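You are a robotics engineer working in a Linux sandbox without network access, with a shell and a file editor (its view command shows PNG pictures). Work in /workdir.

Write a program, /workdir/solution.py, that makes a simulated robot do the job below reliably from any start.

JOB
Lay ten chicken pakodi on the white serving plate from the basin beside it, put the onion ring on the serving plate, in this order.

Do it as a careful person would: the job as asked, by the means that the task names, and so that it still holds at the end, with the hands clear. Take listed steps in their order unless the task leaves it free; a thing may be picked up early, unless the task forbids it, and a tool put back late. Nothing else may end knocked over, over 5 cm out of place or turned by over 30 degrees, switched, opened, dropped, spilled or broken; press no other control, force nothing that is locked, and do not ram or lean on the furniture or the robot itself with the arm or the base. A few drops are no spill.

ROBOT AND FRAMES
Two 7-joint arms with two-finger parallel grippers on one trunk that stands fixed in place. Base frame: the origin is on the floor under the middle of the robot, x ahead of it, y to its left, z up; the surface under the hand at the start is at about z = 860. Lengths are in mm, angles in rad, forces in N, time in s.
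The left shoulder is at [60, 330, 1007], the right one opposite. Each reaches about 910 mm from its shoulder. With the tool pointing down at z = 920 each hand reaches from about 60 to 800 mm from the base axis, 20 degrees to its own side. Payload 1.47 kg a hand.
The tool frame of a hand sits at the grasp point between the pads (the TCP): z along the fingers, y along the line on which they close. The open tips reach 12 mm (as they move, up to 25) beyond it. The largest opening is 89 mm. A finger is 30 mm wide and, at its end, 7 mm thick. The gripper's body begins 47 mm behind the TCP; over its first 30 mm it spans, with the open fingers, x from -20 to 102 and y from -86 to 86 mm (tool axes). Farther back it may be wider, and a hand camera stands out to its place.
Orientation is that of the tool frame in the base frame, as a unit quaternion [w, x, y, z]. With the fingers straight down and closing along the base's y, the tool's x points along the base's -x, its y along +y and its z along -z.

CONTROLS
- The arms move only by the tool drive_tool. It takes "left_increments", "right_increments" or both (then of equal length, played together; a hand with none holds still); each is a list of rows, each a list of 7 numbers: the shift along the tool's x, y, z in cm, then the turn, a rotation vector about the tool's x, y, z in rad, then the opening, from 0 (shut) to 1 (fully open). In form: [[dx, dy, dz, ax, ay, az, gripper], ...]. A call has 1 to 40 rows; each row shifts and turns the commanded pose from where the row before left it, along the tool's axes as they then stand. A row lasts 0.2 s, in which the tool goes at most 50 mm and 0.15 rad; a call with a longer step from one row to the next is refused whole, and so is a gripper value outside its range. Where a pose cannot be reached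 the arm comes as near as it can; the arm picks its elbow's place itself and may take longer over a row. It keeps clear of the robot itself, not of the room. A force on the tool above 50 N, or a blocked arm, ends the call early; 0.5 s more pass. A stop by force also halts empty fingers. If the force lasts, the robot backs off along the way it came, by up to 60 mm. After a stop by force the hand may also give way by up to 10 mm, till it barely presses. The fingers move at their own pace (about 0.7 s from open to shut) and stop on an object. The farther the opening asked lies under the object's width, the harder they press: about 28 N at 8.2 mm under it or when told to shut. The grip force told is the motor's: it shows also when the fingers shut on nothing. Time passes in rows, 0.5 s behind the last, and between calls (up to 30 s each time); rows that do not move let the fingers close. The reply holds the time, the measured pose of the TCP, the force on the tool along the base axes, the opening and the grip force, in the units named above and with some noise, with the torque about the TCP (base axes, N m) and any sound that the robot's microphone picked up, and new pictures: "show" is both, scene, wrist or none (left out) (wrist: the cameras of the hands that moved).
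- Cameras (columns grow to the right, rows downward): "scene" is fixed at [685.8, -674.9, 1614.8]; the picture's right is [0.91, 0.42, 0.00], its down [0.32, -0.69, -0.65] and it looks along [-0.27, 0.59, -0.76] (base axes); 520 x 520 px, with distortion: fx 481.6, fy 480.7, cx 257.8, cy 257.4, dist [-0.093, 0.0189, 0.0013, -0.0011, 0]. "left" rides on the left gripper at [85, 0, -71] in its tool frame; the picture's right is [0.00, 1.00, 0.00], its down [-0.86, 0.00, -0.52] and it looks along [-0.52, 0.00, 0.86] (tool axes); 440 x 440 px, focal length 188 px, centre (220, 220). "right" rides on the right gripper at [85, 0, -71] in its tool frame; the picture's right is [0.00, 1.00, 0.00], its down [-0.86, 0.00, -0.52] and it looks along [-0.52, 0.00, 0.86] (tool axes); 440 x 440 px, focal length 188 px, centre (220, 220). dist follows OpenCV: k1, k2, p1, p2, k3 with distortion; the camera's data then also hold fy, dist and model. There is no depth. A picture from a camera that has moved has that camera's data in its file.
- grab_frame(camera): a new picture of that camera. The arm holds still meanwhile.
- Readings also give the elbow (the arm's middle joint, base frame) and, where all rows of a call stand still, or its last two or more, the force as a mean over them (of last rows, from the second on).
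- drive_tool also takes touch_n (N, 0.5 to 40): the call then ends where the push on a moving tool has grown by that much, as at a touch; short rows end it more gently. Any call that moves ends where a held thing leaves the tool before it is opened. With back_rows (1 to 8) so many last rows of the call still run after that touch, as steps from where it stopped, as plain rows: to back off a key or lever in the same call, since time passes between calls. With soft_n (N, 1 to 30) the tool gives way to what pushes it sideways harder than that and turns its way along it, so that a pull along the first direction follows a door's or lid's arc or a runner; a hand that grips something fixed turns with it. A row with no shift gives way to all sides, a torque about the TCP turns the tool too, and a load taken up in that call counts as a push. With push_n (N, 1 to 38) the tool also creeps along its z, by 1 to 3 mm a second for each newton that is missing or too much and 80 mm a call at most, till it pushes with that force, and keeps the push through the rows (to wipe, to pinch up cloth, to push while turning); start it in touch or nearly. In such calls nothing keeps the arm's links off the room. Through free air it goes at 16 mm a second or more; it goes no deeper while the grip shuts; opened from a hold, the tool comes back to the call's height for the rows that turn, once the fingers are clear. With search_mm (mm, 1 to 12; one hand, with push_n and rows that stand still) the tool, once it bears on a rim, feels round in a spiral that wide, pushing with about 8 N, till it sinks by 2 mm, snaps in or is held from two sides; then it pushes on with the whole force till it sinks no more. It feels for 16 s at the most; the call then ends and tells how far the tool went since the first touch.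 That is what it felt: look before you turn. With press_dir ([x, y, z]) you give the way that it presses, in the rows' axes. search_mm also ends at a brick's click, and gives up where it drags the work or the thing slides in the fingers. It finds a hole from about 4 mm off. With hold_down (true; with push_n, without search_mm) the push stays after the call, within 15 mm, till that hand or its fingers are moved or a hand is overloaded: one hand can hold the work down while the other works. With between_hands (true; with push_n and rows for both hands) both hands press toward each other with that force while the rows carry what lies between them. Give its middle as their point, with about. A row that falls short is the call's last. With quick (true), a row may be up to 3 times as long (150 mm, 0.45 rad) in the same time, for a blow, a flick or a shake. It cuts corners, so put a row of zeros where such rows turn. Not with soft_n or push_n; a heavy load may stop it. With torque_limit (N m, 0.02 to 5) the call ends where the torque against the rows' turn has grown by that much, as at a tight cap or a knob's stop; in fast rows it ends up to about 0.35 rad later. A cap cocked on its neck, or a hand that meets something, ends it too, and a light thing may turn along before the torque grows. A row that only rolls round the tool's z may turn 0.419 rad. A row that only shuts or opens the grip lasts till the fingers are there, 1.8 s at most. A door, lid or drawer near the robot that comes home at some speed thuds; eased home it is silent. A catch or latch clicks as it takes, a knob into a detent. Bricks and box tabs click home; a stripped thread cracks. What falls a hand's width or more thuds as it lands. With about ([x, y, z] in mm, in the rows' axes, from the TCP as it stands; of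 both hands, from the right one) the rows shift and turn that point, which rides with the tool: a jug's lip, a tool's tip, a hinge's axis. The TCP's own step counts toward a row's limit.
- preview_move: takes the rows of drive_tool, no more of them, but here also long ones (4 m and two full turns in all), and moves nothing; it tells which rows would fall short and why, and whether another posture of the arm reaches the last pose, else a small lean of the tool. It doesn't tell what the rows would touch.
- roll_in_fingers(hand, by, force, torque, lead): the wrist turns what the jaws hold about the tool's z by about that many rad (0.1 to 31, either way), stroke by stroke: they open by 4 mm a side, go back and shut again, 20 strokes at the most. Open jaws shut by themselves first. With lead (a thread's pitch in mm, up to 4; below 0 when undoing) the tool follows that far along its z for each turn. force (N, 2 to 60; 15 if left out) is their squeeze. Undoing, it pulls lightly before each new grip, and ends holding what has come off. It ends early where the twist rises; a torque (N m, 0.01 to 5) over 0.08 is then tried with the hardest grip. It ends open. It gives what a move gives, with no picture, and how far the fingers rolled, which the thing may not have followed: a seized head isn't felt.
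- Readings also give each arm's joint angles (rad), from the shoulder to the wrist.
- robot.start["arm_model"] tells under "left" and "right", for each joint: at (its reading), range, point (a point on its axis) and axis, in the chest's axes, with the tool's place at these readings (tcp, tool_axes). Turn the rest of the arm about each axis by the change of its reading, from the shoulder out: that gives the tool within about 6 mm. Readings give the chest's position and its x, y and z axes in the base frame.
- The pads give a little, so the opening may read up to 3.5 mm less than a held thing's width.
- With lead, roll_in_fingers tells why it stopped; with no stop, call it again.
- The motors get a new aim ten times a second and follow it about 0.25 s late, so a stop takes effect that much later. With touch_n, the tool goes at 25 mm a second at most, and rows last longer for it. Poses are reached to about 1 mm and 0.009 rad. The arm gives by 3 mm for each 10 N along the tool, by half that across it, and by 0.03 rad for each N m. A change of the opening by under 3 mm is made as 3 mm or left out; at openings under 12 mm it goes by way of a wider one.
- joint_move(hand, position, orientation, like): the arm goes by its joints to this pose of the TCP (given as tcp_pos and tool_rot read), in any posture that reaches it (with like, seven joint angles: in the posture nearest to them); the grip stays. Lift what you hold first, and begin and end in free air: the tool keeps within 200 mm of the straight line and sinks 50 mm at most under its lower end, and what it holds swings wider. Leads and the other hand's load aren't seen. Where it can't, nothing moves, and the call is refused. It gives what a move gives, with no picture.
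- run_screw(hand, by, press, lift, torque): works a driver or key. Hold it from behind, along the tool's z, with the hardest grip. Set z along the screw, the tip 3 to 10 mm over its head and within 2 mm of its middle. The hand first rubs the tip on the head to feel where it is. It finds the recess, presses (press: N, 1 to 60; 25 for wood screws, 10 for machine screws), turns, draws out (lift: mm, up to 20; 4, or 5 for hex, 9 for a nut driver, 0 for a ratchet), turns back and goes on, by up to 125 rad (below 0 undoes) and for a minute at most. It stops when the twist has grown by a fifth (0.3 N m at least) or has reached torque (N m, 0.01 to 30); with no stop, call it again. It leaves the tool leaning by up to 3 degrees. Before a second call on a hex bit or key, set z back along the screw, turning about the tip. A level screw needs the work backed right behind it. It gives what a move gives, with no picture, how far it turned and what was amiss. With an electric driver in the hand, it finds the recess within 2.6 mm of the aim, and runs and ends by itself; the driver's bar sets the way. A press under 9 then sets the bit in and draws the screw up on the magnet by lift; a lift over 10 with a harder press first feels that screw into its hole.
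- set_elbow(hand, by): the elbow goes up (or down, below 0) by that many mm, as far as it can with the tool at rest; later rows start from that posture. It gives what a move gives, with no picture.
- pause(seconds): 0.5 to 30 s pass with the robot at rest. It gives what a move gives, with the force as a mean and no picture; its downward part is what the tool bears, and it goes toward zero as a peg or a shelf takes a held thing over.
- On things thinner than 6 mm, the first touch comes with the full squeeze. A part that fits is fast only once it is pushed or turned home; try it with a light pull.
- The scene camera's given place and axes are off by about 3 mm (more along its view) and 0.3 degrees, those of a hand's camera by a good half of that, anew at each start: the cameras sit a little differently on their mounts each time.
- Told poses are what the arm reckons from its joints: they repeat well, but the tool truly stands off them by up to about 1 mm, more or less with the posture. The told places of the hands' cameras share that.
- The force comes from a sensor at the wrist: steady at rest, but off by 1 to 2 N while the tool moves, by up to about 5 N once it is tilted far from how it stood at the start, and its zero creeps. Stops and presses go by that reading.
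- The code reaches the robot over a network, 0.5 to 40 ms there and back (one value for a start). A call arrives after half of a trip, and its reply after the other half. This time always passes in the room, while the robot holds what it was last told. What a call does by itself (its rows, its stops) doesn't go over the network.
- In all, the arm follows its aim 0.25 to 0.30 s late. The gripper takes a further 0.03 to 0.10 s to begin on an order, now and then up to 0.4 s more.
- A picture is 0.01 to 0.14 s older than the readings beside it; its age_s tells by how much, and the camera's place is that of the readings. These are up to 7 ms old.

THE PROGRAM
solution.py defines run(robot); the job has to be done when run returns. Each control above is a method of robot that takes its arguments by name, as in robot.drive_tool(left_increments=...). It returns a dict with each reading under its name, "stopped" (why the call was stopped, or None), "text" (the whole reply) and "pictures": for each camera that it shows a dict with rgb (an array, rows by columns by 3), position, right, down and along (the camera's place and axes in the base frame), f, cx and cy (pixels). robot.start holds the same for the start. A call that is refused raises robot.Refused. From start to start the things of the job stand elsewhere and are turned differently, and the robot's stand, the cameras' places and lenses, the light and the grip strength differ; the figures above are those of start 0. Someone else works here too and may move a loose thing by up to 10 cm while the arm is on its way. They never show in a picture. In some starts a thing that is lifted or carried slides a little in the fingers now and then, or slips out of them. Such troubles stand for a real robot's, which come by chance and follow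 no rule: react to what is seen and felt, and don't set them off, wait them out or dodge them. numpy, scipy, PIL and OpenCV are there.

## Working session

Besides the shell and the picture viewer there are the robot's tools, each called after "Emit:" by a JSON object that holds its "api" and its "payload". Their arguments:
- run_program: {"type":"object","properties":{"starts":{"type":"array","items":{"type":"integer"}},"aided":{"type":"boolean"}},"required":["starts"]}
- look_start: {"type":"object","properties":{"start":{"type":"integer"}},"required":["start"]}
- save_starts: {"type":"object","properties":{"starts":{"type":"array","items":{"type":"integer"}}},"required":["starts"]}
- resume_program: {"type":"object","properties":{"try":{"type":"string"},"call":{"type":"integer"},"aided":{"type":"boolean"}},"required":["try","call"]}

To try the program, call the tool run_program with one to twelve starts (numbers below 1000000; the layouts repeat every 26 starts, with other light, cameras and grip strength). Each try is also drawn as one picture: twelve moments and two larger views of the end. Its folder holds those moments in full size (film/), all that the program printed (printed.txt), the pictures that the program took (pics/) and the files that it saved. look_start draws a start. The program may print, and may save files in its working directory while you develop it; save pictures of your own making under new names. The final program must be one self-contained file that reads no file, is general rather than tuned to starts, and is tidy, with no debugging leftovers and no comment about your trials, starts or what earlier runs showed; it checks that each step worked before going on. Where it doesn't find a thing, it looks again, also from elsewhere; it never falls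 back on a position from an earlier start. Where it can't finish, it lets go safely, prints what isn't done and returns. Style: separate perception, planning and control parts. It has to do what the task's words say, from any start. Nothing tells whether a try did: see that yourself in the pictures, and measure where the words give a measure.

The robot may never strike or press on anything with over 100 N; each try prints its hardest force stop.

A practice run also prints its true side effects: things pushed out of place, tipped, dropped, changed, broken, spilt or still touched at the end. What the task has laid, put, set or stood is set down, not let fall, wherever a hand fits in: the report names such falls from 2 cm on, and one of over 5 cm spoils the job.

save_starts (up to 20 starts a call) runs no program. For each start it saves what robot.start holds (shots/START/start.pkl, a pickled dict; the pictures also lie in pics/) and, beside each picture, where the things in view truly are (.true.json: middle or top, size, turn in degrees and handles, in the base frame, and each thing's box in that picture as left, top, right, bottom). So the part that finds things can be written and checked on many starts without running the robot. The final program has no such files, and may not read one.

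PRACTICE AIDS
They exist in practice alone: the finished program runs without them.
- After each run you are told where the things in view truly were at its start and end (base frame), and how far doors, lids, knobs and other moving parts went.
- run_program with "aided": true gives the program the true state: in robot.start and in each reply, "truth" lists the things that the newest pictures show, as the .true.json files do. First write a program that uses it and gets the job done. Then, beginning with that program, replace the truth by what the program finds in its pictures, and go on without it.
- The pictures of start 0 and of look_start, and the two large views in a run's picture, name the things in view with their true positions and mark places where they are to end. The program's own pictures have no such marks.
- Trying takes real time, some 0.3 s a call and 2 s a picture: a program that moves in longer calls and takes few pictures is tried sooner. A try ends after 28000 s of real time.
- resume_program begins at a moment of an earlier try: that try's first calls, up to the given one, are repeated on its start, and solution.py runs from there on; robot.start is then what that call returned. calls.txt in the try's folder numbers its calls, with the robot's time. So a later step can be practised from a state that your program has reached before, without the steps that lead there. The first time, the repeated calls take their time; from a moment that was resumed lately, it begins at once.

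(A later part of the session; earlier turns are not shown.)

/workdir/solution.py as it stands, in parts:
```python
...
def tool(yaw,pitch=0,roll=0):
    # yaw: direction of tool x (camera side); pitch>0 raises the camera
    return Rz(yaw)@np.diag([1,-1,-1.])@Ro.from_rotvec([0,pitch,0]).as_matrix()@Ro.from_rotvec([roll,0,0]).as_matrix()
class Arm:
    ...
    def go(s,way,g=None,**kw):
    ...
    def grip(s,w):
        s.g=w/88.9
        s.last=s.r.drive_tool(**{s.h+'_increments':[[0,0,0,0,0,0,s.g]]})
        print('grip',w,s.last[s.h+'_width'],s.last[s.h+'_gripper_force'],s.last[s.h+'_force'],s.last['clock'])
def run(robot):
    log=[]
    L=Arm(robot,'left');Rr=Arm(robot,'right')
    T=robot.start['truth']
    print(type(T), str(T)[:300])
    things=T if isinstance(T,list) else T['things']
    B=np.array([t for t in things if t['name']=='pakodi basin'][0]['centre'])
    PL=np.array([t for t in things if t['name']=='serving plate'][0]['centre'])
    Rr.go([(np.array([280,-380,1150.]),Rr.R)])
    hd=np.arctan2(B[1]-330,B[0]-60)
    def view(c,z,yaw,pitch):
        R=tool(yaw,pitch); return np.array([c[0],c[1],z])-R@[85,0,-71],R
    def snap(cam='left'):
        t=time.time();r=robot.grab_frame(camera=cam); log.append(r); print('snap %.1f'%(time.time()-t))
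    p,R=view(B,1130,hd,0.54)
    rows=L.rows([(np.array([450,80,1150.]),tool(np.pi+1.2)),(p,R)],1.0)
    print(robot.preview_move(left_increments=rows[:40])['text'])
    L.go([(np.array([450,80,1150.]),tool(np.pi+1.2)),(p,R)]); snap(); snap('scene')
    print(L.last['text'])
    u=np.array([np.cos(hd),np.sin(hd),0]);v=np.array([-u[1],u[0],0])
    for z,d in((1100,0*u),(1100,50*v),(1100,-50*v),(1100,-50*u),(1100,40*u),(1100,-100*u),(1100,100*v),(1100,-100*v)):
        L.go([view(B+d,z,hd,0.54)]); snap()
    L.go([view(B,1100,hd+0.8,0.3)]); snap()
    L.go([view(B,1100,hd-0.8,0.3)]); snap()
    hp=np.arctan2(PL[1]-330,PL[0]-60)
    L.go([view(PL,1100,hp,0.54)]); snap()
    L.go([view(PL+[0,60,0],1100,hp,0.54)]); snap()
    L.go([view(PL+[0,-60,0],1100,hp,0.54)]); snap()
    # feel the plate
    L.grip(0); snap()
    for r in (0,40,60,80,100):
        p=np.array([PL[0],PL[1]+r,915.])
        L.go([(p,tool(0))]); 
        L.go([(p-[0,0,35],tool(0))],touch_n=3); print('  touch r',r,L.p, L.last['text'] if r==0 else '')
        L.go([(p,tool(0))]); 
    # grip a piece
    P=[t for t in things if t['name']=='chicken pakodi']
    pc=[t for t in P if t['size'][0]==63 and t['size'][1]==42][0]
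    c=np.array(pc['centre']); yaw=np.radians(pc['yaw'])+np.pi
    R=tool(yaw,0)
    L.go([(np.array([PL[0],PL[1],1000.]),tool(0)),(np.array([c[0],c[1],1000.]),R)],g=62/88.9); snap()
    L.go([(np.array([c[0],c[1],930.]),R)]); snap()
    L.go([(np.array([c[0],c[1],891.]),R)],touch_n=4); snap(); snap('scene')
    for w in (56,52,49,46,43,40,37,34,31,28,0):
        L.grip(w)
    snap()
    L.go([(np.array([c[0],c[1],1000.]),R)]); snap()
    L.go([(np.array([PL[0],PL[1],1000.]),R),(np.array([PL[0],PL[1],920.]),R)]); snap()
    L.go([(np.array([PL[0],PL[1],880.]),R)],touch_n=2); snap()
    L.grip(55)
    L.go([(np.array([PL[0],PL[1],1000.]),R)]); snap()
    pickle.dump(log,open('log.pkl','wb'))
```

View /workdir/dev/a.png

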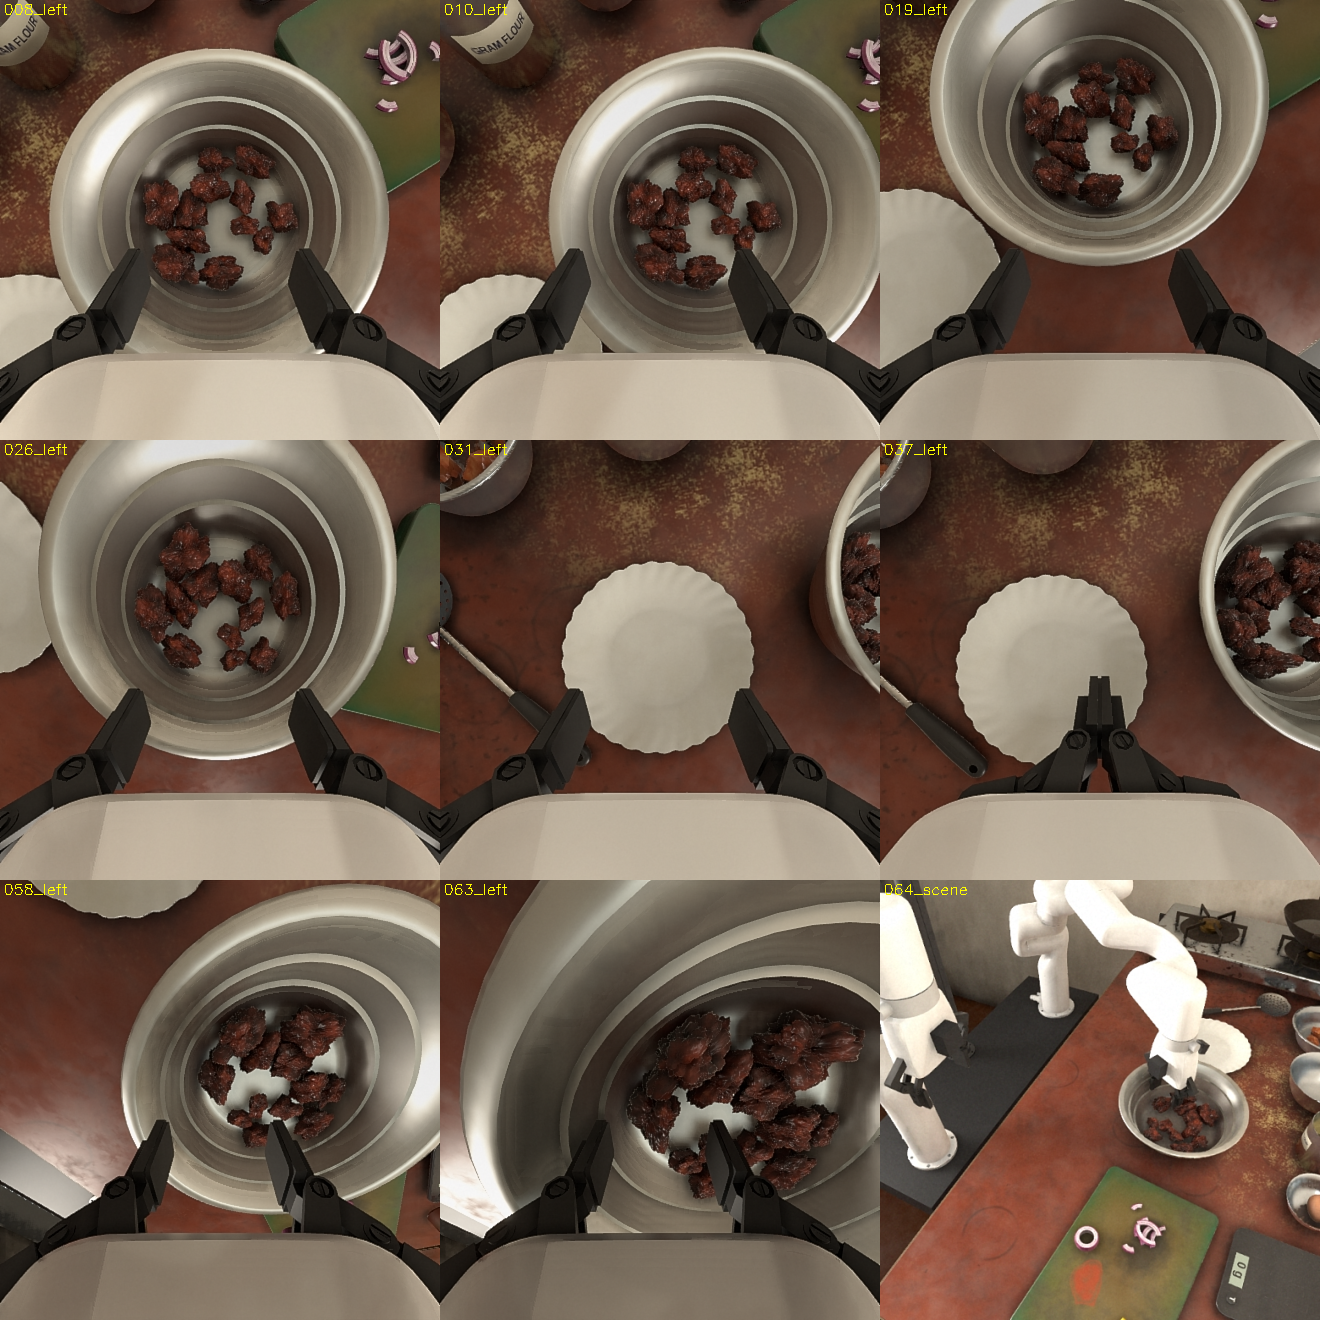

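```bash
cd /workdir; cat > dev/t4.py <<'E'
import pickle, numpy as np, cv2
log=pickle.load(open('runs/003_start0/log.pkl','rb'))
print(len(log), [list(r['pictures']) for r in log][:5], log[2].keys())
p=log[2]['pictures']['left']
im=p['rgb'][120:320,120:320]
f=im.astype(np.float32)
r=np.log((f[...,0]+6)/(f[...,1]*.5+f[...,2]*.5+6))
a=cv2.resize(im,None,fx=4,fy=4,interpolation=cv2.INTER_CUBIC)
b=cv2.applyColorMap(np.clip(r*255,0,255).astype(np.uint8),cv2.COLORMAP_JET)
b=cv2.resize(b,None,fx=4,fy=4,interpolation=cv2.INTER_NEAREST)
cv2.imwrite('dev/a.png',np.hstack([np.clip(a[...,::-1]*1.6,0,255).astype(np.uint8),b]))
E
python3 dev/t4.py
```

```text
25 [['left'], ['scene'], ['left'], ['left'], ['left']] dict_keys(['stopped', 'text', 'taken', 'truth', 'pictures'])
```

View /workdir/dev/a.png

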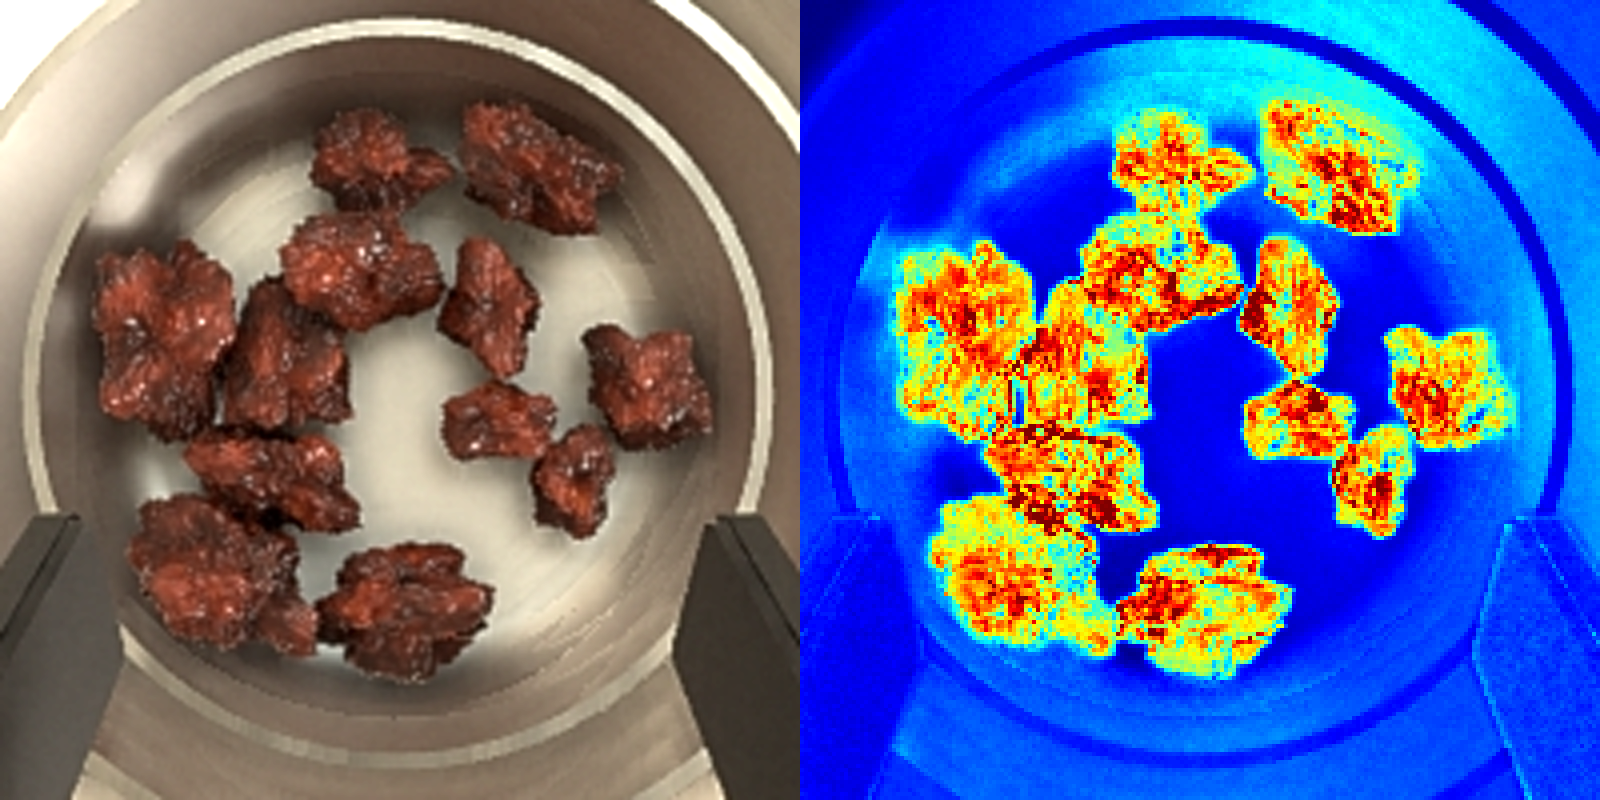

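```bash
cd /workdir; cat > dev/st.py <<'E'
import pickle, numpy as np, cv2, time
log=pickle.load(open('runs/003_start0/log.pkl','rb'))
V=[r['pictures']['left'] for r in log[2:12]]
truth=[t for t in log[2]['truth'] if t['name']=='chicken pakodi']
def proj(p,X):
    d=X-p['position']; z=d@p['along']
    return p['cx']+p['f']*(d@p['right'])/z, p['cy']+p['f']*(d@p['down'])/z
def grip_mask():
    m=np.ones((440,440),np.uint8)
    for sgn in (1,-1):
        pts=np.array([(78,245),(93,245),(135,308),(220,352),(220,440),(0,440),(0,349),(88,349),(66,290)],float)
        pts[:,0]=220+sgn*pts[:,0]; cv2.fillPoly(m,[pts.astype(np.int32)],0)
    return m
GM=grip_mask()
def feats(p):
    f=p['rgb'].astype(np.float32)
    g=cv2.GaussianBlur(f,(0,0),0.7)
    red=np.log((g[...,0]+6)/(g[...,1]*.5+g[...,2]*.5+6))
    l=np.log(f[...,0]+12)
    tex=cv2.GaussianBlur(l,(0,0),0.6)-cv2.GaussianBlur(l,(0,0),3)
    return np.dstack([tex,red,GM.astype(np.float32)])
def sweep(V,c,half=110,zs=np.arange(862,925,1.5),win=2.2):
    xs=np.arange(-half,half+1.); X,Y=np.meshgrid(c[0]+xs,c[1]+xs)
    F=[feats(p) for p in V]
    S=[];H=[]
    for z in zs:
        P=np.dstack([X,Y,np.full_like(X,z)])
        W=[]
        for p,f in zip(V,F):
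            u,v=proj(p,P); W.append(cv2.remap(f,(u-.5).astype(np.float32),(v-.5).astype(np.float32),cv2.INTER_LINEAR))
        W=np.array(W); ok=W[...,2]>0.99
        hull=np.where(ok,W[...,1],9).min(0)
        t=W[...,0]*ok
        bl=lambda a:cv2.GaussianBlur(a,(0,0),win)
        tn=[a/np.sqrt(bl(a*a)+0.03**2) for a in t]
        s=np.zeros_like(X,np.float32);n=s.copy()
        for i in range(1,len(V)):
            s+=bl(tn[0]*tn[i]); n+=ok[i]&ok[0]
        S.append(s/np.maximum(n,1));H.append(hull)
    return np.array(S),np.array(H),zs
out=[]
for idx in([0,1,2],[0,1,2,3],[0,1,2,3,4]):
    t=time.time()
    S,H,zs=sweep([V[i] for i in idx],(619,-88))
    sc=S-1.0*np.clip((0.45-H)/0.15,0,1)
    k=sc.argmax(0);best=sc.max(0); h=zs[k]
    print(time.time()-t)
    h=np.where(best>0.0,h,860)
    a=cv2.applyColorMap(np.clip((h-860)*5,0,255).astype(np.uint8),cv2.COLORMAP_TURBO)
    b=cv2.applyColorMap(np.clip(best*255,0,255).astype(np.uint8),cv2.COLORMAP_TURBO)
    for q in truth: cv2.circle(a,(int(q['centre'][0]-619+110),int(q['centre'][1]+88+110)),1,(255,255,255),-1)
    out.append(np.vstack([a,b]))
cv2.imwrite('dev/a.png',cv2.resize(np.hstack(out),None,fx=2.4,fy=2.4,interpolation=cv2.INTER_NEAREST))
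E
python3 dev/st.py
```

```text
0.3818790912628174
0.4157736301422119
0.5666294097900391
```

View /workdir/dev/a.png

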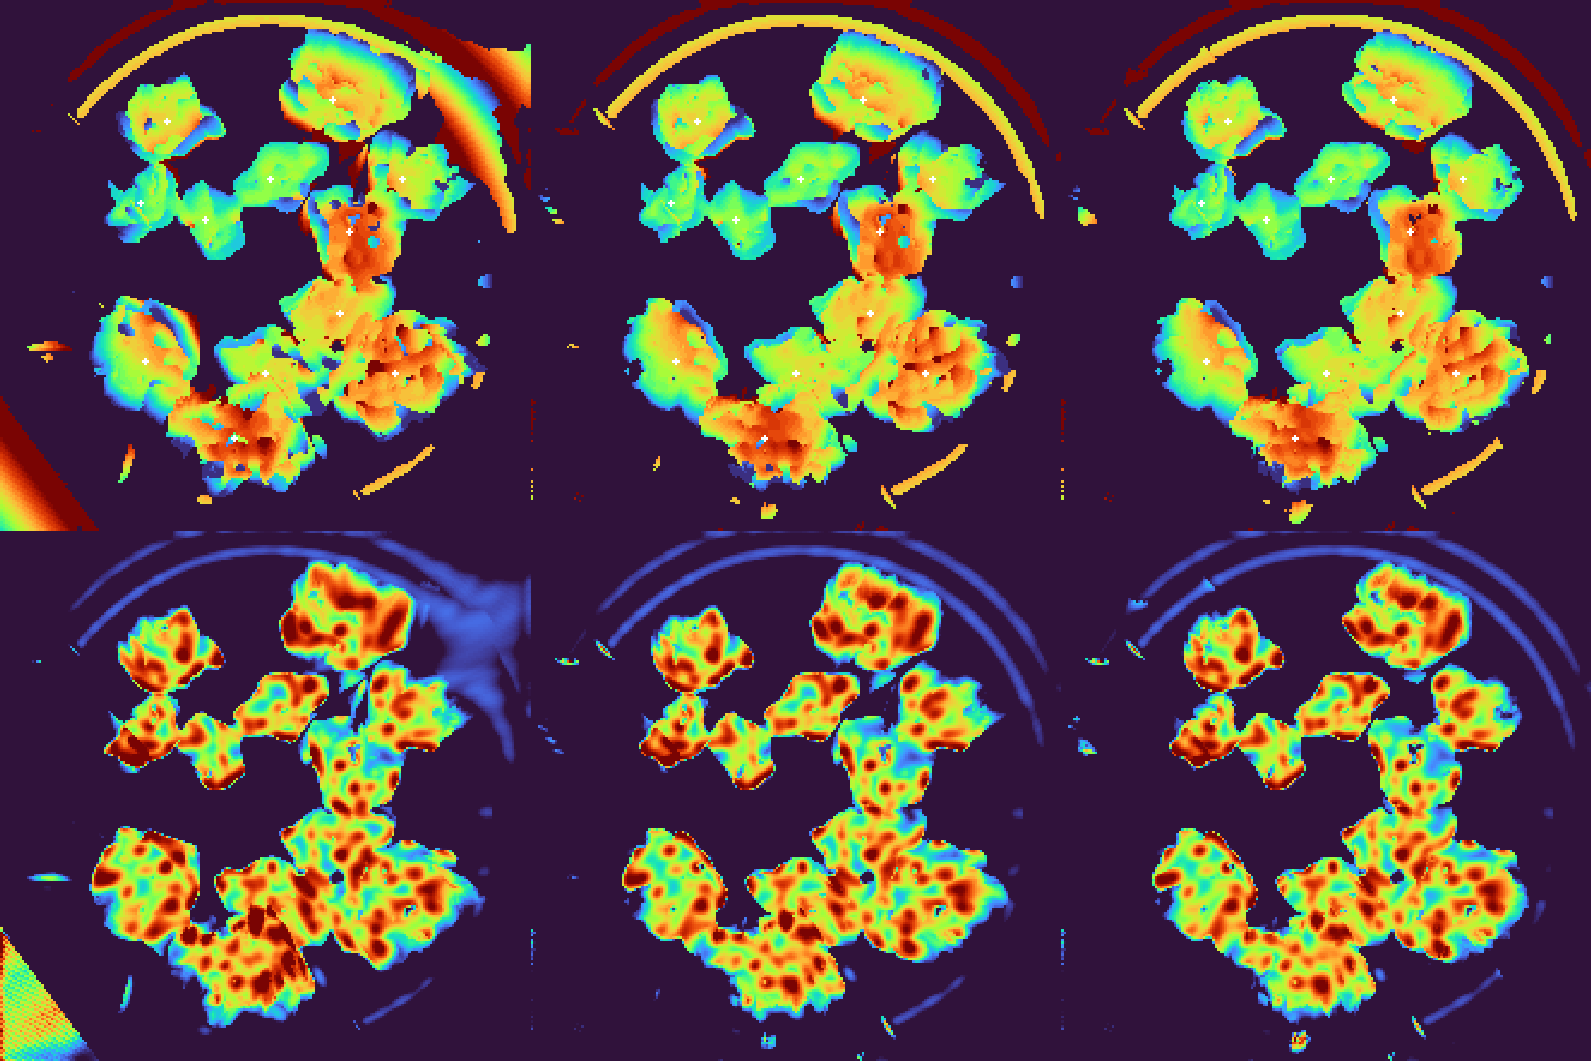

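```bash
cd /workdir; python3 - <<'E'
s=open('solution.py').read()
head=s[:s.index('def run(robot):')]
open('dev/head.py','w').write(head)
open('solution.py','w').write(head+'''def run(robot):
    log=[]
    L=Arm(robot,'left');Rr=Arm(robot,'right')
    things=robot.start['truth']
    B=np.array([t for t in things if t['name']=='pakodi basin'][0]['centre'])
    PL=np.array([t for t in things if t['name']=='serving plate'][0]['centre'])
    RG=np.array([t for t in things if t['name']=='onion ring'][0]['centre'])
    def snap(cam='left',tag=''):
        r=robot.grab_frame(camera=cam); r['tag']=tag; r['L']=L.last; r['R']=Rr.last; log.append(r)
    def view(c,z,yaw,pitch):
        R=tool(yaw,pitch); return np.array([c[0],c[1],z])-R@[85,0,-71],R
    sc=robot.start['pictures']['scene']
    # hand in front of the scene camera
    c=sc['position']+430*sc['along']
    zt=sc['down']; 
    for name,xt in (('side',sc['right']),('front',-sc['along'])):
        R=np.column_stack([xt,np.cross(zt,xt),zt]); R=Ro.from_matrix(R).as_matrix()
        q=Ro.from_matrix(R).as_quat()
        try:
            Rr.last=robot.joint_move(hand='right',position=[float(v) for v in c+70*zt],orientation=[float(q[3]),*map(float,q[:3])])
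        except robot.Refused as e:
            print('refused',e); continue
        for w in ((88.9,) if name=='side' else (88.9,55,35)):
            Rr.grip(w); snap('scene',name)
    Rr.last=robot.joint_move(hand='right',position=[380,-400,1130],orientation=[0,1,0,0]); Rr.grip(88.9)
    for d in (0,-50,50):
        Rr.go([view(RG+[30,d,0],1060,0,0.54)]); snap('right','ring')
    Rr.go([(np.array([280,-380,1150.]),tool(0))])
    def pick(c,yaw,w0,ws):
        R=tool(yaw,0)
        L.go([(np.array([c[0],c[1],1000.]),R),(np.array([c[0],c[1],930.]),R)],g=w0/88.9); snap()
        L.go([(np.array([c[0],c[1],889.]),R)],touch_n=3); snap()
        for w in ws: L.grip(w)
        snap()
        L.go([(np.array([c[0],c[1],1000.]),R)]); snap(); print(L.last['left_width'],L.last['left_gripper_force'])
        return R
    L.go([(np.array([450,80,1150.]),tool(np.pi+1.2)),view(B,1100,-0.6,0.54)])
    R=pick((623,-125),np.radians(-27),42,(36,33,30,27,24,21,18,0,0))
    L.go([(np.array([PL[0],PL[1]+70,1000.]),R),(np.array([PL[0],PL[1]+70,920.]),R)]); snap()
    L.go([(np.array([PL[0],PL[1]+70,880.]),R)],touch_n=1.5); snap(); print(L.last['text'])
    w=L.last['left_width']
    L.grip(w+3);L.grip(w+6);L.grip(w+9)
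    L.go([(np.array([PL[0],PL[1]+70,1000.]),R)]); snap()
    R=pick((596,-107),np.radians(80),40,(0,))
    L.go([(np.array([615,65,1000.]),R)]); L.grip(50); print(L.last['text'])
    L.grip(88.9)
    for d in (0,-50,50):
        L.go([view((615+d,85),1090,-0.3,0.54)]); snap('left','drop')
    R=pick((568,-114),np.radians(130),42,(0,))
    R=tool(np.radians(40))
    L.go([(np.array([620,-95,1000.]),R),(np.array([620,-95,920.]),R)]);L.go([(np.array([620,-95,885.]),R)],touch_n=2); L.grip(45)
    L.go([(np.array([620,-95,1050.]),R),(np.array([400,200,1150.]),R)]); snap('scene')
    pickle.dump(log,open('log.pkl','wb'))
''')
E
```

```text
(no output)
```

Emit:
{"api": "run_program", "payload": {"starts": [0], "aided": true}}

```text
start 0: the program ran to its end; ended at 87 s after 75 calls; force stops 0; side effects: none; picture: runs/004_start0/film.png
truly, at the start (base frame, mm): serving plate middle [612.0, 201.0, 871.0], turned -84.0 degrees; chicken pakodi middle [676.0, -124.0, 877.0], turned 43.0 degrees; chicken pakodi middle [619.0, -43.0, 875.0], turned -157.0 degrees; chicken pakodi middle [567.0, -114.0, 875.0], turned -50.0 degrees; chicken pakodi middle [650.0, -68.0, 876.0], turned 155.0 degrees; chicken pakodi middle [569.0, -48.0, 876.0], turned -117.0 degrees; chicken pakodi middle [621.0, -124.0, 873.0], turned -9.0 degrees; chicken pakodi middle [606.0, -16.0, 885.0], turned -156.0 degrees; chicken pakodi middle [578.0, -148.0, 879.0], turned 1.0 degrees; chicken pakodi middle [654.0, -102.0, 883.0], turned 55.0 degrees; chicken pakodi middle [594.0, -107.0, 875.0], turned 61.0 degrees; chicken pakodi middle [647.0, -157.0, 880.0], turned 21.0 degrees; chicken pakodi middle [673.0, -43.0, 883.0], turned 135.0 degrees; onion ring middle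 [548.0, -423.0, 887.0], turned -93.0 degrees; pakodi basin middle [619.0, -88.0, 904.0], turned -88.0 degrees; onion slice middle [607.0, -323.0, 882.0], turned -137.0 degrees
truly, at the end (base frame, mm): serving plate middle [613.0, 206.0, 871.0], turned -85.0 degrees; chicken pakodi middle [674.0, -95.0, 877.0], turned 43.0 degrees; chicken pakodi middle [613.0, -16.0, 875.0], turned -156.0 degrees; chicken pakodi middle [562.0, -81.0, 875.0], turned -45.0 degrees; chicken pakodi middle [645.0, -40.0, 876.0], turned 159.0 degrees; chicken pakodi middle [564.0, -20.0, 876.0], turned -116.0 degrees; chicken pakodi middle [617.0, -95.0, 873.0], turned -8.0 degrees; chicken pakodi middle [600.0, 13.0, 881.0], turned -155.0 degrees; chicken pakodi middle [571.0, -111.0, 878.0], turned 0.0 degrees; chicken pakodi middle [651.0, -74.0, 883.0], turned 54.0 degrees; chicken pakodi middle [590.0, -78.0, 875.0], turned 63.0 degrees; chicken pakodi middle [640.0, -124.0, 877.0], turned 24.0 degrees; chicken pakodi middle [667.0, -14.0, 882.0], turned 139.0 degrees; onion ring middle [548.0, -423.0, 887.0], turned -93.0 degrees; pakodi basin middle [614.0, -56.0, 904.0], turned -88.0 degrees; onion slice middle [607.0, -323.0, 882.0], turned -137.0 degrees
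2, -0.04, 0.11]
left_wrist_torque: [-0.02, -0.04, -0.01]
left_width: 49.9
left_gripper_force: 0.1
left_joint angles: [0.604, 0.511, -0.222, 1.267, 0.11, 1.377, 1.787]
left_elbow: [220.9, 232.9, 1238.2]
right_tcp_pos: [280.0, -380.6, 1150.3]
right_tool_rot: [-0.001, 1.0, 0.002, -0.001]
right_force: [0.0, 0.2, -0.3]
right_mean force: [0.01, 0.26, -0.14]
right_wrist_torque: [-0.04, 0.0, 0.0]
right_width: 88.9
right_gripper_force: 0.0
right_joint angles: [0.593, -0.902, -0.375, 2.129, -0.304, 1.866, 0.26]
right_elbow: [-94.8, -458.0, 1227.0]
left joints allow a turn about the tool's z of: [5.061, -1.396]
chest position: [0.1, -0.1, 1007.0]
chest axes: [[1.0, 0.0, 0.0], [0.0, 1.0, 0.0], [0.0, 0.0, 1.0]]
grip 88.9 88.9 0.1 [0.0, 0.0, 0.0] 65.3
go 13 rows err [-0.8  0.5  0.1] [0.002 0.001 0.001] None [0.552, 0.014, -0.12, 2.189, -0.162, 0.407, 0.264] F [-0.3, -0.1, -0.1] clock 68.5 real 4.8
go 2 rows err [-0.5  0.2 -0.5] [-0.    -0.001  0.002] None [0.56, -0.127, -0.087, 2.344, -0.255, 0.403, 0.382] F [0.0, 0.2, 0.0] clock 69.5 real 1.4
go 3 rows err [ 0.3 -0.5  0.5] [-0.003  0.002 -0.001] None [0.515, 0.162, -0.12, 2.005, -0.084, 0.44, 0.166] F [-0.2, 0.0, 0.2] clock 70.8 real 1.9
go 21 rows err [ 1.  -0.3  6.5] [-0.004  0.006  0.005] None [0.888, 0.829, -0.337, 0.951, 0.255, 1.391, 2.883] F [0.5, 0.8, 7.1] clock 75.6 real 7.0
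go 2 rows err [ 0.4 -0.5 46.3] [-0.004  0.006  0.004] stopped in row 1 (left hand): the force on the tool changed by as much as was asked; the commanded pose now lies on the row's line, as far along as the tool got [0.89, 0.824, -0.335, 0.962, 0.255, 1.386, 2.882] F [-0.1, -0.3, 0.3] clock 76.6 real 2.3
grip 0 0.0 21.9 [-0.1, 0.2, 0.0] 77.8
go 2 rows err [ 0.   0.2 -0.3] [ 0.    -0.004 -0.005] None [0.822, 0.92, -0.319, 0.595, 0.253, 1.653, 2.908] F [-0.3, 0.1, 0.3] clock 79.0 real 1.8
0.0 21.4
go 14 rows err [-40.  -12.9  78.6] [ 5.000e-03 -1.000e-03  1.176e+00] None [0.74, 1.07, -0.251, 0.309, 0.222, 1.766, 2.538] F [-0.3, 0.2, 0.1] clock 80.4 real 2.7
go 9 rows err [-9.5 -2.6 28.2] [0.002 0.001 0.271] stopped in row 8 (left hand): the force on the tool changed by as much as was asked; the commanded pose now lies on the row's line, as far along as the tool got [0.724, 0.969, -0.159, 0.745, 0.133, 1.433, 1.587] F [-0.2, 0.2, 0.9] clock 85.0 real 7.7
grip 45 44.9 0.1 [-0.1, 0.2, 0.1] 86.1
go 14 rows err [ 212.  -296.3 -203.1] [0.002 0.001 0.198] None [0.681, 1.136, -0.136, 0.339, 0.122, 1.669, 1.532] F [-0.2, 0.2, 0.2] clock 87.3 real 2.1
```

```bash
cd /workdir; grep -E '^(go|grip|refused|[0-9])' runs/004_start0/printed.txt | sed 's/stopped in row \([0-9]*\).*got/TOUCH\1/' | cut -c1-190 | head -62; ls runs/004_start0/pics/*.png | xargs -n1 basename | tr '\n' ' '
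```

```text
grip 88.9 88.9 0.0 [0.2, -0.2, -0.6] 4.0
grip 88.9 88.9 0.0 [-0.1, 0.1, -0.7] 7.3
grip 55 55.0 0.2 [-0.1, 0.1, -0.3] 8.5
grip 35 34.7 0.0 [-0.1, -0.1, -0.4] 9.5
grip 88.9 88.9 0.0 [0.2, 0.0, -0.1] 12.7
go 6 rows err [-0.9  0.3 -0.7] [0.001 0.008 0.002] None [0.838, -0.375, -1.079, 2.478, -0.525, 0.363, 0.148] F [0.5, -0.4, 0.0] clock 14.4 real 3.1
go 2 rows err [-0.3 -0.7 -0.1] [-0.004 -0.005 -0.001] None [0.902, -0.417, -1.243, 2.433, -0.513, 0.372, 0.019] F [-0.2, 0.6, 0.2] clock 15.4 real 1.7
go 3 rows err [ 0.4 -0.1 -0.5] [ 0.004  0.002 -0.001] None [0.791, -0.335, -0.923, 2.506, -0.553, 0.346, 0.3] F [0.4, 0.6, -0.4] clock 16.8 real 2.1
go 9 rows err [-0.3 -0.7 -0.2] [ 0.    -0.002  0.002] None [0.593, -0.908, -0.374, 2.135, -0.305, 1.864, 0.264] F [0.9, 0.0, -0.4] clock 19.1 real 3.4
go 20 rows err [-0.4  0.8  0.1] [0.001 0.003 0.   ] None [0.895, 0.3, -0.271, 1.801, 0.105, 0.517, -0.021] F [0.0, -0.3, -0.3] clock 23.8 real 8.1
go 6 rows err [-6.8 12.7 68.8] [ 0.007 -0.117 -0.025] None [0.745, 0.998, -0.265, 0.476, 0.213, 1.564, 0.127] F [-0.1, -0.1, 0.2] clock 25.3 real 3.4
go 3 rows err [-5.1  7.6 60.5] [ 0.002 -0.07  -0.018] None [0.724, 1.121, -0.227, 0.38, 0.195, 1.58, 0.152] F [-0.1, -0.1, 0.0] clock 27.8 real 3.5
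grip 36 35.5 0.1 [0.0, 0.1, 0.0] 28.8
grip 33 32.8 0.1 [0.1, 0.0, 0.0] 30.1
grip 30 29.6 0.0 [0.0, 0.0, 0.1] 31.4
grip 27 26.9 0.1 [-0.1, 0.0, -0.1] 32.7
grip 24 23.8 0.0 [0.1, 0.0, 0.0] 33.4
grip 21 20.7 0.0 [0.1, 0.0, -0.1] 34.7
grip 18 17.6 0.1 [0.0, 0.1, 0.0] 36.0
grip 0 0.0 22.8 [0.1, 0.0, 0.0] 37.4
grip 0 0.0 22.7 [0.1, 0.0, 0.1] 38.1
go 2 rows err [ -5.6   8.5 -48.9] [ 0.002 -0.068 -0.018] None [0.721, 1.129, -0.229, 0.36, 0.199, 1.592, 0.152] F [-0.2, -0.1, 0.0] clock 38.9 real 1.4
0.0 22.4
go 12 rows err [-1.6 -0.3 -1.8] [0.004 0.001 0.001] None [0.393, 0.339, -0.326, 1.766, 0.126, 1.061, -0.449] F [-0.1, -0.2, 0.1] clock 43.0 real 11.7
go 1 rows err [-0.2  0.  16.5] [ 0.002 -0.     0.003] TOUCH1 [0.386, 0.365, -0.318, 1.794, 0.134, 1.005, -0.454] F [0.0, -0.1, 0.7] clock 44.8 real 5.0
grip 3.0 3.9 0.0 [0.0, -0.2, 0.7] 45.8
grip 6.0 5.5 0.1 [-0.2, -0.3, 0.5] 47.1
grip 9.0 9.8 0.0 [0.4, -0.2, 2.0] 48.4
go 3 rows err [-0.2  0.1  0. ] [ 0.002 -0.     0.003] None [0.379, 0.284, -0.319, 1.602, 0.094, 1.272, -0.426] F [0.0, 0.0, 0.1] clock 49.7 real 2.7
go 16 rows err [-2.1 16.5 69. ] [ 0.005 -0.006 -0.082] None [0.73, 1.018, -0.272, 0.41, 0.227, 1.726, 1.932] F [0.0, 0.0, 0.1] clock 53.9 real 5.6
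go 3 rows err [-1.6  3.4 27.3] [ 0.002  0.001 -0.021] TOUCH3 [0.796, 0.904, -0.244, 0.862, 0.194, 1.393, 1.983] F [-0.3, -0.3, 0.9] clock 58.2 real 6.4
grip 0 0.0 22.8 [0.0, -0.1, 0.0] 59.4
go 3 rows err [ -1.    2.1 -28.6] [ 0.     0.    -0.012] None [0.723, 1.065, -0.187, 0.4, 0.162, 1.682, 2.033] F [-0.2, -0.1, 0.1] clock 60.6 real 1.8
0.0 23.1
go 5 rows err [-1.2 -0.1  0.3] [0.    0.    0.003] None [0.602, 0.511, -0.223, 1.265, 0.11, 1.377, 1.785] F [-0.1, -0.1, 0.2] clock 63.0 real 3.5
grip 50 49.9 0.1 [-0.2, 0.1, 0.1] 64.2
grip 88.9 88.9 0.1 [0.0, 0.0, 0.0] 65.3
go 13 rows err [-0.8  0.5  0.1] [0.002 0.001 0.001] None [0.552, 0.014, -0.12, 2.189, -0.162, 0.407, 0.264] F [-0.3, -0.1, -0.1] clock 68.5 real 4.8
go 2 rows err [-0.5  0.2 -0.5] [-0.    -0.001  0.002] None [0.56, -0.127, -0.087, 2.344, -0.255, 0.403, 0.382] F [0.0, 0.2, 0.0] clock 69.5 real 1.4
go 3 rows err [ 0.3 -0.5  0.5] [-0.003  0.002 -0.001] None [0.515, 0.162, -0.12, 2.005, -0.084, 0.44, 0.166] F [-0.2, 0.0, 0.2] clock 70.8 real 1.9
go 21 rows err [ 1.  -0.3  6.5] [-0.004  0.006  0.005] None [0.888, 0.829, -0.337, 0.951, 0.255, 1.391, 2.883] F [0.5, 0.8, 7.1] clock 75.6 real 7.0
go 2 rows err [ 0.4 -0.5 46.3] [-0.004  0.006  0.004] TOUCH1 [0.89, 0.824, -0.335, 0.962, 0.255, 1.386, 2.882] F [-0.1, -0.3, 0.3] clock 76.6 real 2.3
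grip 0 0.0 21.9 [-0.1, 0.2, 0.0] 77.8
go 2 rows err [ 0.   0.2 -0.3] [ 0.    -0.004 -0.005] None [0.822, 0.92, -0.319, 0.595, 0.253, 1.653, 2.908] F [-0.3, 0.1, 0.3] clock 79.0 real 1.8
0.0 21.4
go 14 rows err [-40.  -12.9  78.6] [ 5.000e-03 -1.000e-03  1.176e+00] None [0.74, 1.07, -0.251, 0.309, 0.222, 1.766, 2.538] F [-0.3, 0.2, 0.1] clock 80.4 real 2.7
go 9 rows err [-9.5 -2.6 28.2] [0.002 0.001 0.271] TOUCH8 [0.724, 0.969, -0.159, 0.745, 0.133, 1.433, 1.587] F [-0.2, 0.2, 0.9] clock 85.0 real 7.7
grip 45 44.9 0.1 [-0.1, 0.2, 0.1] 86.1
go 14 rows err [ 212.  -296.3 -203.1] [0.002 0.001 0.198] None [0.681, 1.136, -0.136, 0.339, 0.122, 1.669, 1.532] F [-0.2, 0.2, 0.2] clock 87.3 real 2.1
000_left.png 000_right.png 000_scene.png 003_scene.png 006_scene.png 008_scene.png 010_scene.png 014_right.png 017_right.png 019_right.png 024_left.png 026_left.png 038_left.png 040_left.png 043_left.png 045_left.png 051_left.png 054_left.png 056_left.png 059_left.png 061_left.png 067_left.png 069_left.png 072_left.png 074_left.png 077_left.png 079_left.png 081_left.png 087_scene.png 
```

```bash
cd /workdir; cat > dev/t5.py <<'E'
import pickle, numpy as np, cv2
from scipy.spatial.transform import Rotation as Ro
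log=pickle.load(open('runs/004_start0/log.pkl','rb'))
def proj(p,X):
    d=X-p['position']; z=d@p['along']; x=d@p['right']/z; y=d@p['down']/z
    k1,k2,p1,p2,k3=p['dist']; r2=x*x+y*y; k=1+k1*r2+k2*r2*r2
    return p['cx']+p['f']*(x*k+2*p1*x*y+p2*(r2+2*x*x)), p['cy']+p['fy']*(y*k+p1*(r2+2*y*y)+2*p2*x*y)
out=[]
for r in log[:4]:
    p=r['pictures']['scene']; q=r['R']['right_tool_rot']; R=Ro.from_quat([*q[1:],q[0]]).as_matrix(); T=np.array(r['R']['right_tcp_pos'])
    a,z=np.meshgrid(np.arange(-110,125,.4),np.arange(-220,40,.4))
    ax=0 if r['tag']=='side' else 1
    X=T+a[...,None]*R[:,ax]+z[...,None]*R[:,2]
    u,v=proj(p,X); im=cv2.remap(p['rgb'],(u-.5).astype(np.float32),(v-.5).astype(np.float32),cv2.INTER_CUBIC)
    im=(255*(im/255.)**0.6).astype(np.uint8)
    for k in range(-100,121,20):
        x=int((k+110)/.4); im[::4,x]=(0,255,0); cv2.putText(im,str(k),(x-10,10),0,.35,(0,255,255))
    for k in range(-220,40,20):
        y=int((k+220)/.4); im[y,::4]=(0,255,0); cv2.putText(im,str(k),(0,y),0,.35,(0,255,255))
    out.append(im[...,::-1])
cv2.imwrite('dev/a.png',np.vstack([np.hstack(out[:2]),np.hstack(out[2:])]))
E
python3 dev/t5.py
```

```text
(no output)
```

View /workdir/dev/a.png

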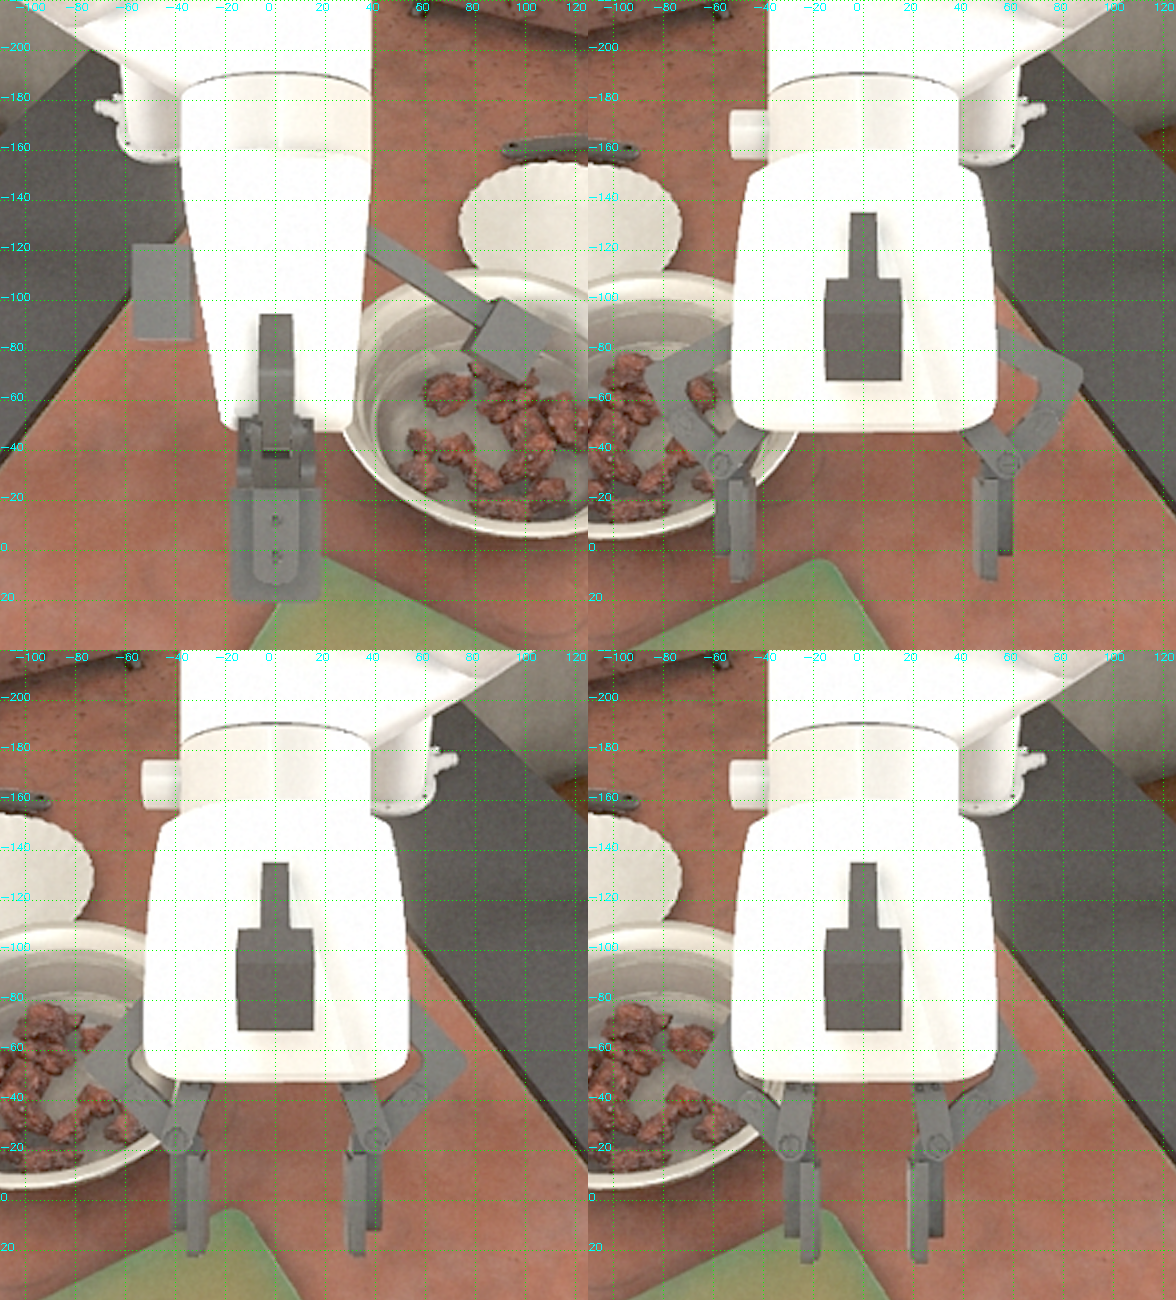

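```bash
cd /workdir; python3 - <<'E'
head=open('dev/head.py').read()
open('solution.py','w').write(head+'''def run(robot):
    log=[]
    L=Arm(robot,'left');Rr=Arm(robot,'right')
    things=robot.start['truth']
    PL=np.array([t for t in things if t['name']=='serving plate'][0]['centre'])
    def pc(size,dy):
        t=[t for t in things if t['size']==size][0]; return t['centre'],np.radians(t['yaw']+dy)
    B=np.mean([t['centre'] for t in things if t['name']=='chicken pakodi'],0)+[-2,3,0]
    def snap(cam='left',tag=''):
        r=robot.grab_frame(camera=cam); r['tag']=tag; r['L']=L.last; r['R']=Rr.last; log.append(r)
    def view(c,z,yaw,pitch):
        R=tool(yaw,pitch); return np.array([c[0],c[1],z])-R@[85,0,-71],R
    Rr.go([(np.array([280,-330,1150.]),Rr.R)])
    def pick(c,yaw,w0,ws):
        R=tool(yaw,0)
        L.go([(np.array([c[0],c[1],1000.]),R),(np.array([c[0],c[1],930.]),R)],g=w0/88.9); snap()
        L.go([(np.array([c[0],c[1],889.]),R)],touch_n=3); snap()
        for w in ws: L.grip(w)
        snap()
        L.go([(np.array([c[0],c[1],1000.]),R)]); snap(); print(L.last['left_width'],L.last['left_gripper_force'])
        return R
    L.go([(np.array([450,220,1150.]),tool(np.pi+1.4)),view(B,1085,-0.35,0.54)]); snap('left','b')
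    for d in ((0,55,0),(0,-55,0),(-55,0,0),(40,0,0)):
        L.go([view(B+d,1085,-0.35,0.54)]); snap('left','b')
    R=pick(*pc([42,33,27],-18),42,(36,33,30,27,24,21,18,0,0))
    L.go([(np.array([PL[0],PL[1]+70,1000.]),R),(np.array([PL[0],PL[1]+70,920.]),R)]); snap()
    L.go([(np.array([PL[0],PL[1]+70,880.]),R)],touch_n=1.5); snap(); print(L.last['text'])
    w=L.last['left_width']
    L.grip(w+3);L.grip(w+6);L.grip(w+9)
    L.go([(np.array([PL[0],PL[1]+70,1000.]),R)]); snap()
    R=pick(*pc([36,27,24],19),40,(0,))
    L.go([(np.array([B[0]-40,B[1]+160,1000.]),R)]); L.grip(50); print(L.last['text'][-300:])
    L.grip(88.9)
    for d in (0,-50,50):
        L.go([view((B[0]-40+d,B[1]+180),1090,-0.3,0.54)]); snap('left','drop')
    c,yaw=pc([36,26,26],0)
    R=pick(c,yaw,42,(0,))
    R=tool(yaw+1.5)
    L.go([(np.array([B[0],B[1]-12,1000.]),R),(np.array([B[0],B[1]-12,920.]),R)]);L.go([(np.array([B[0],B[1]-12,885.]),R)],touch_n=2); L.grip(40)
    L.go([(np.array([B[0],B[1]-12,1050.]),R),(np.array([400,200,1150.]),R)]); snap('scene')
    pickle.dump(log,open('log.pkl','wb'))
''')
E
```

```text
(no output)
```

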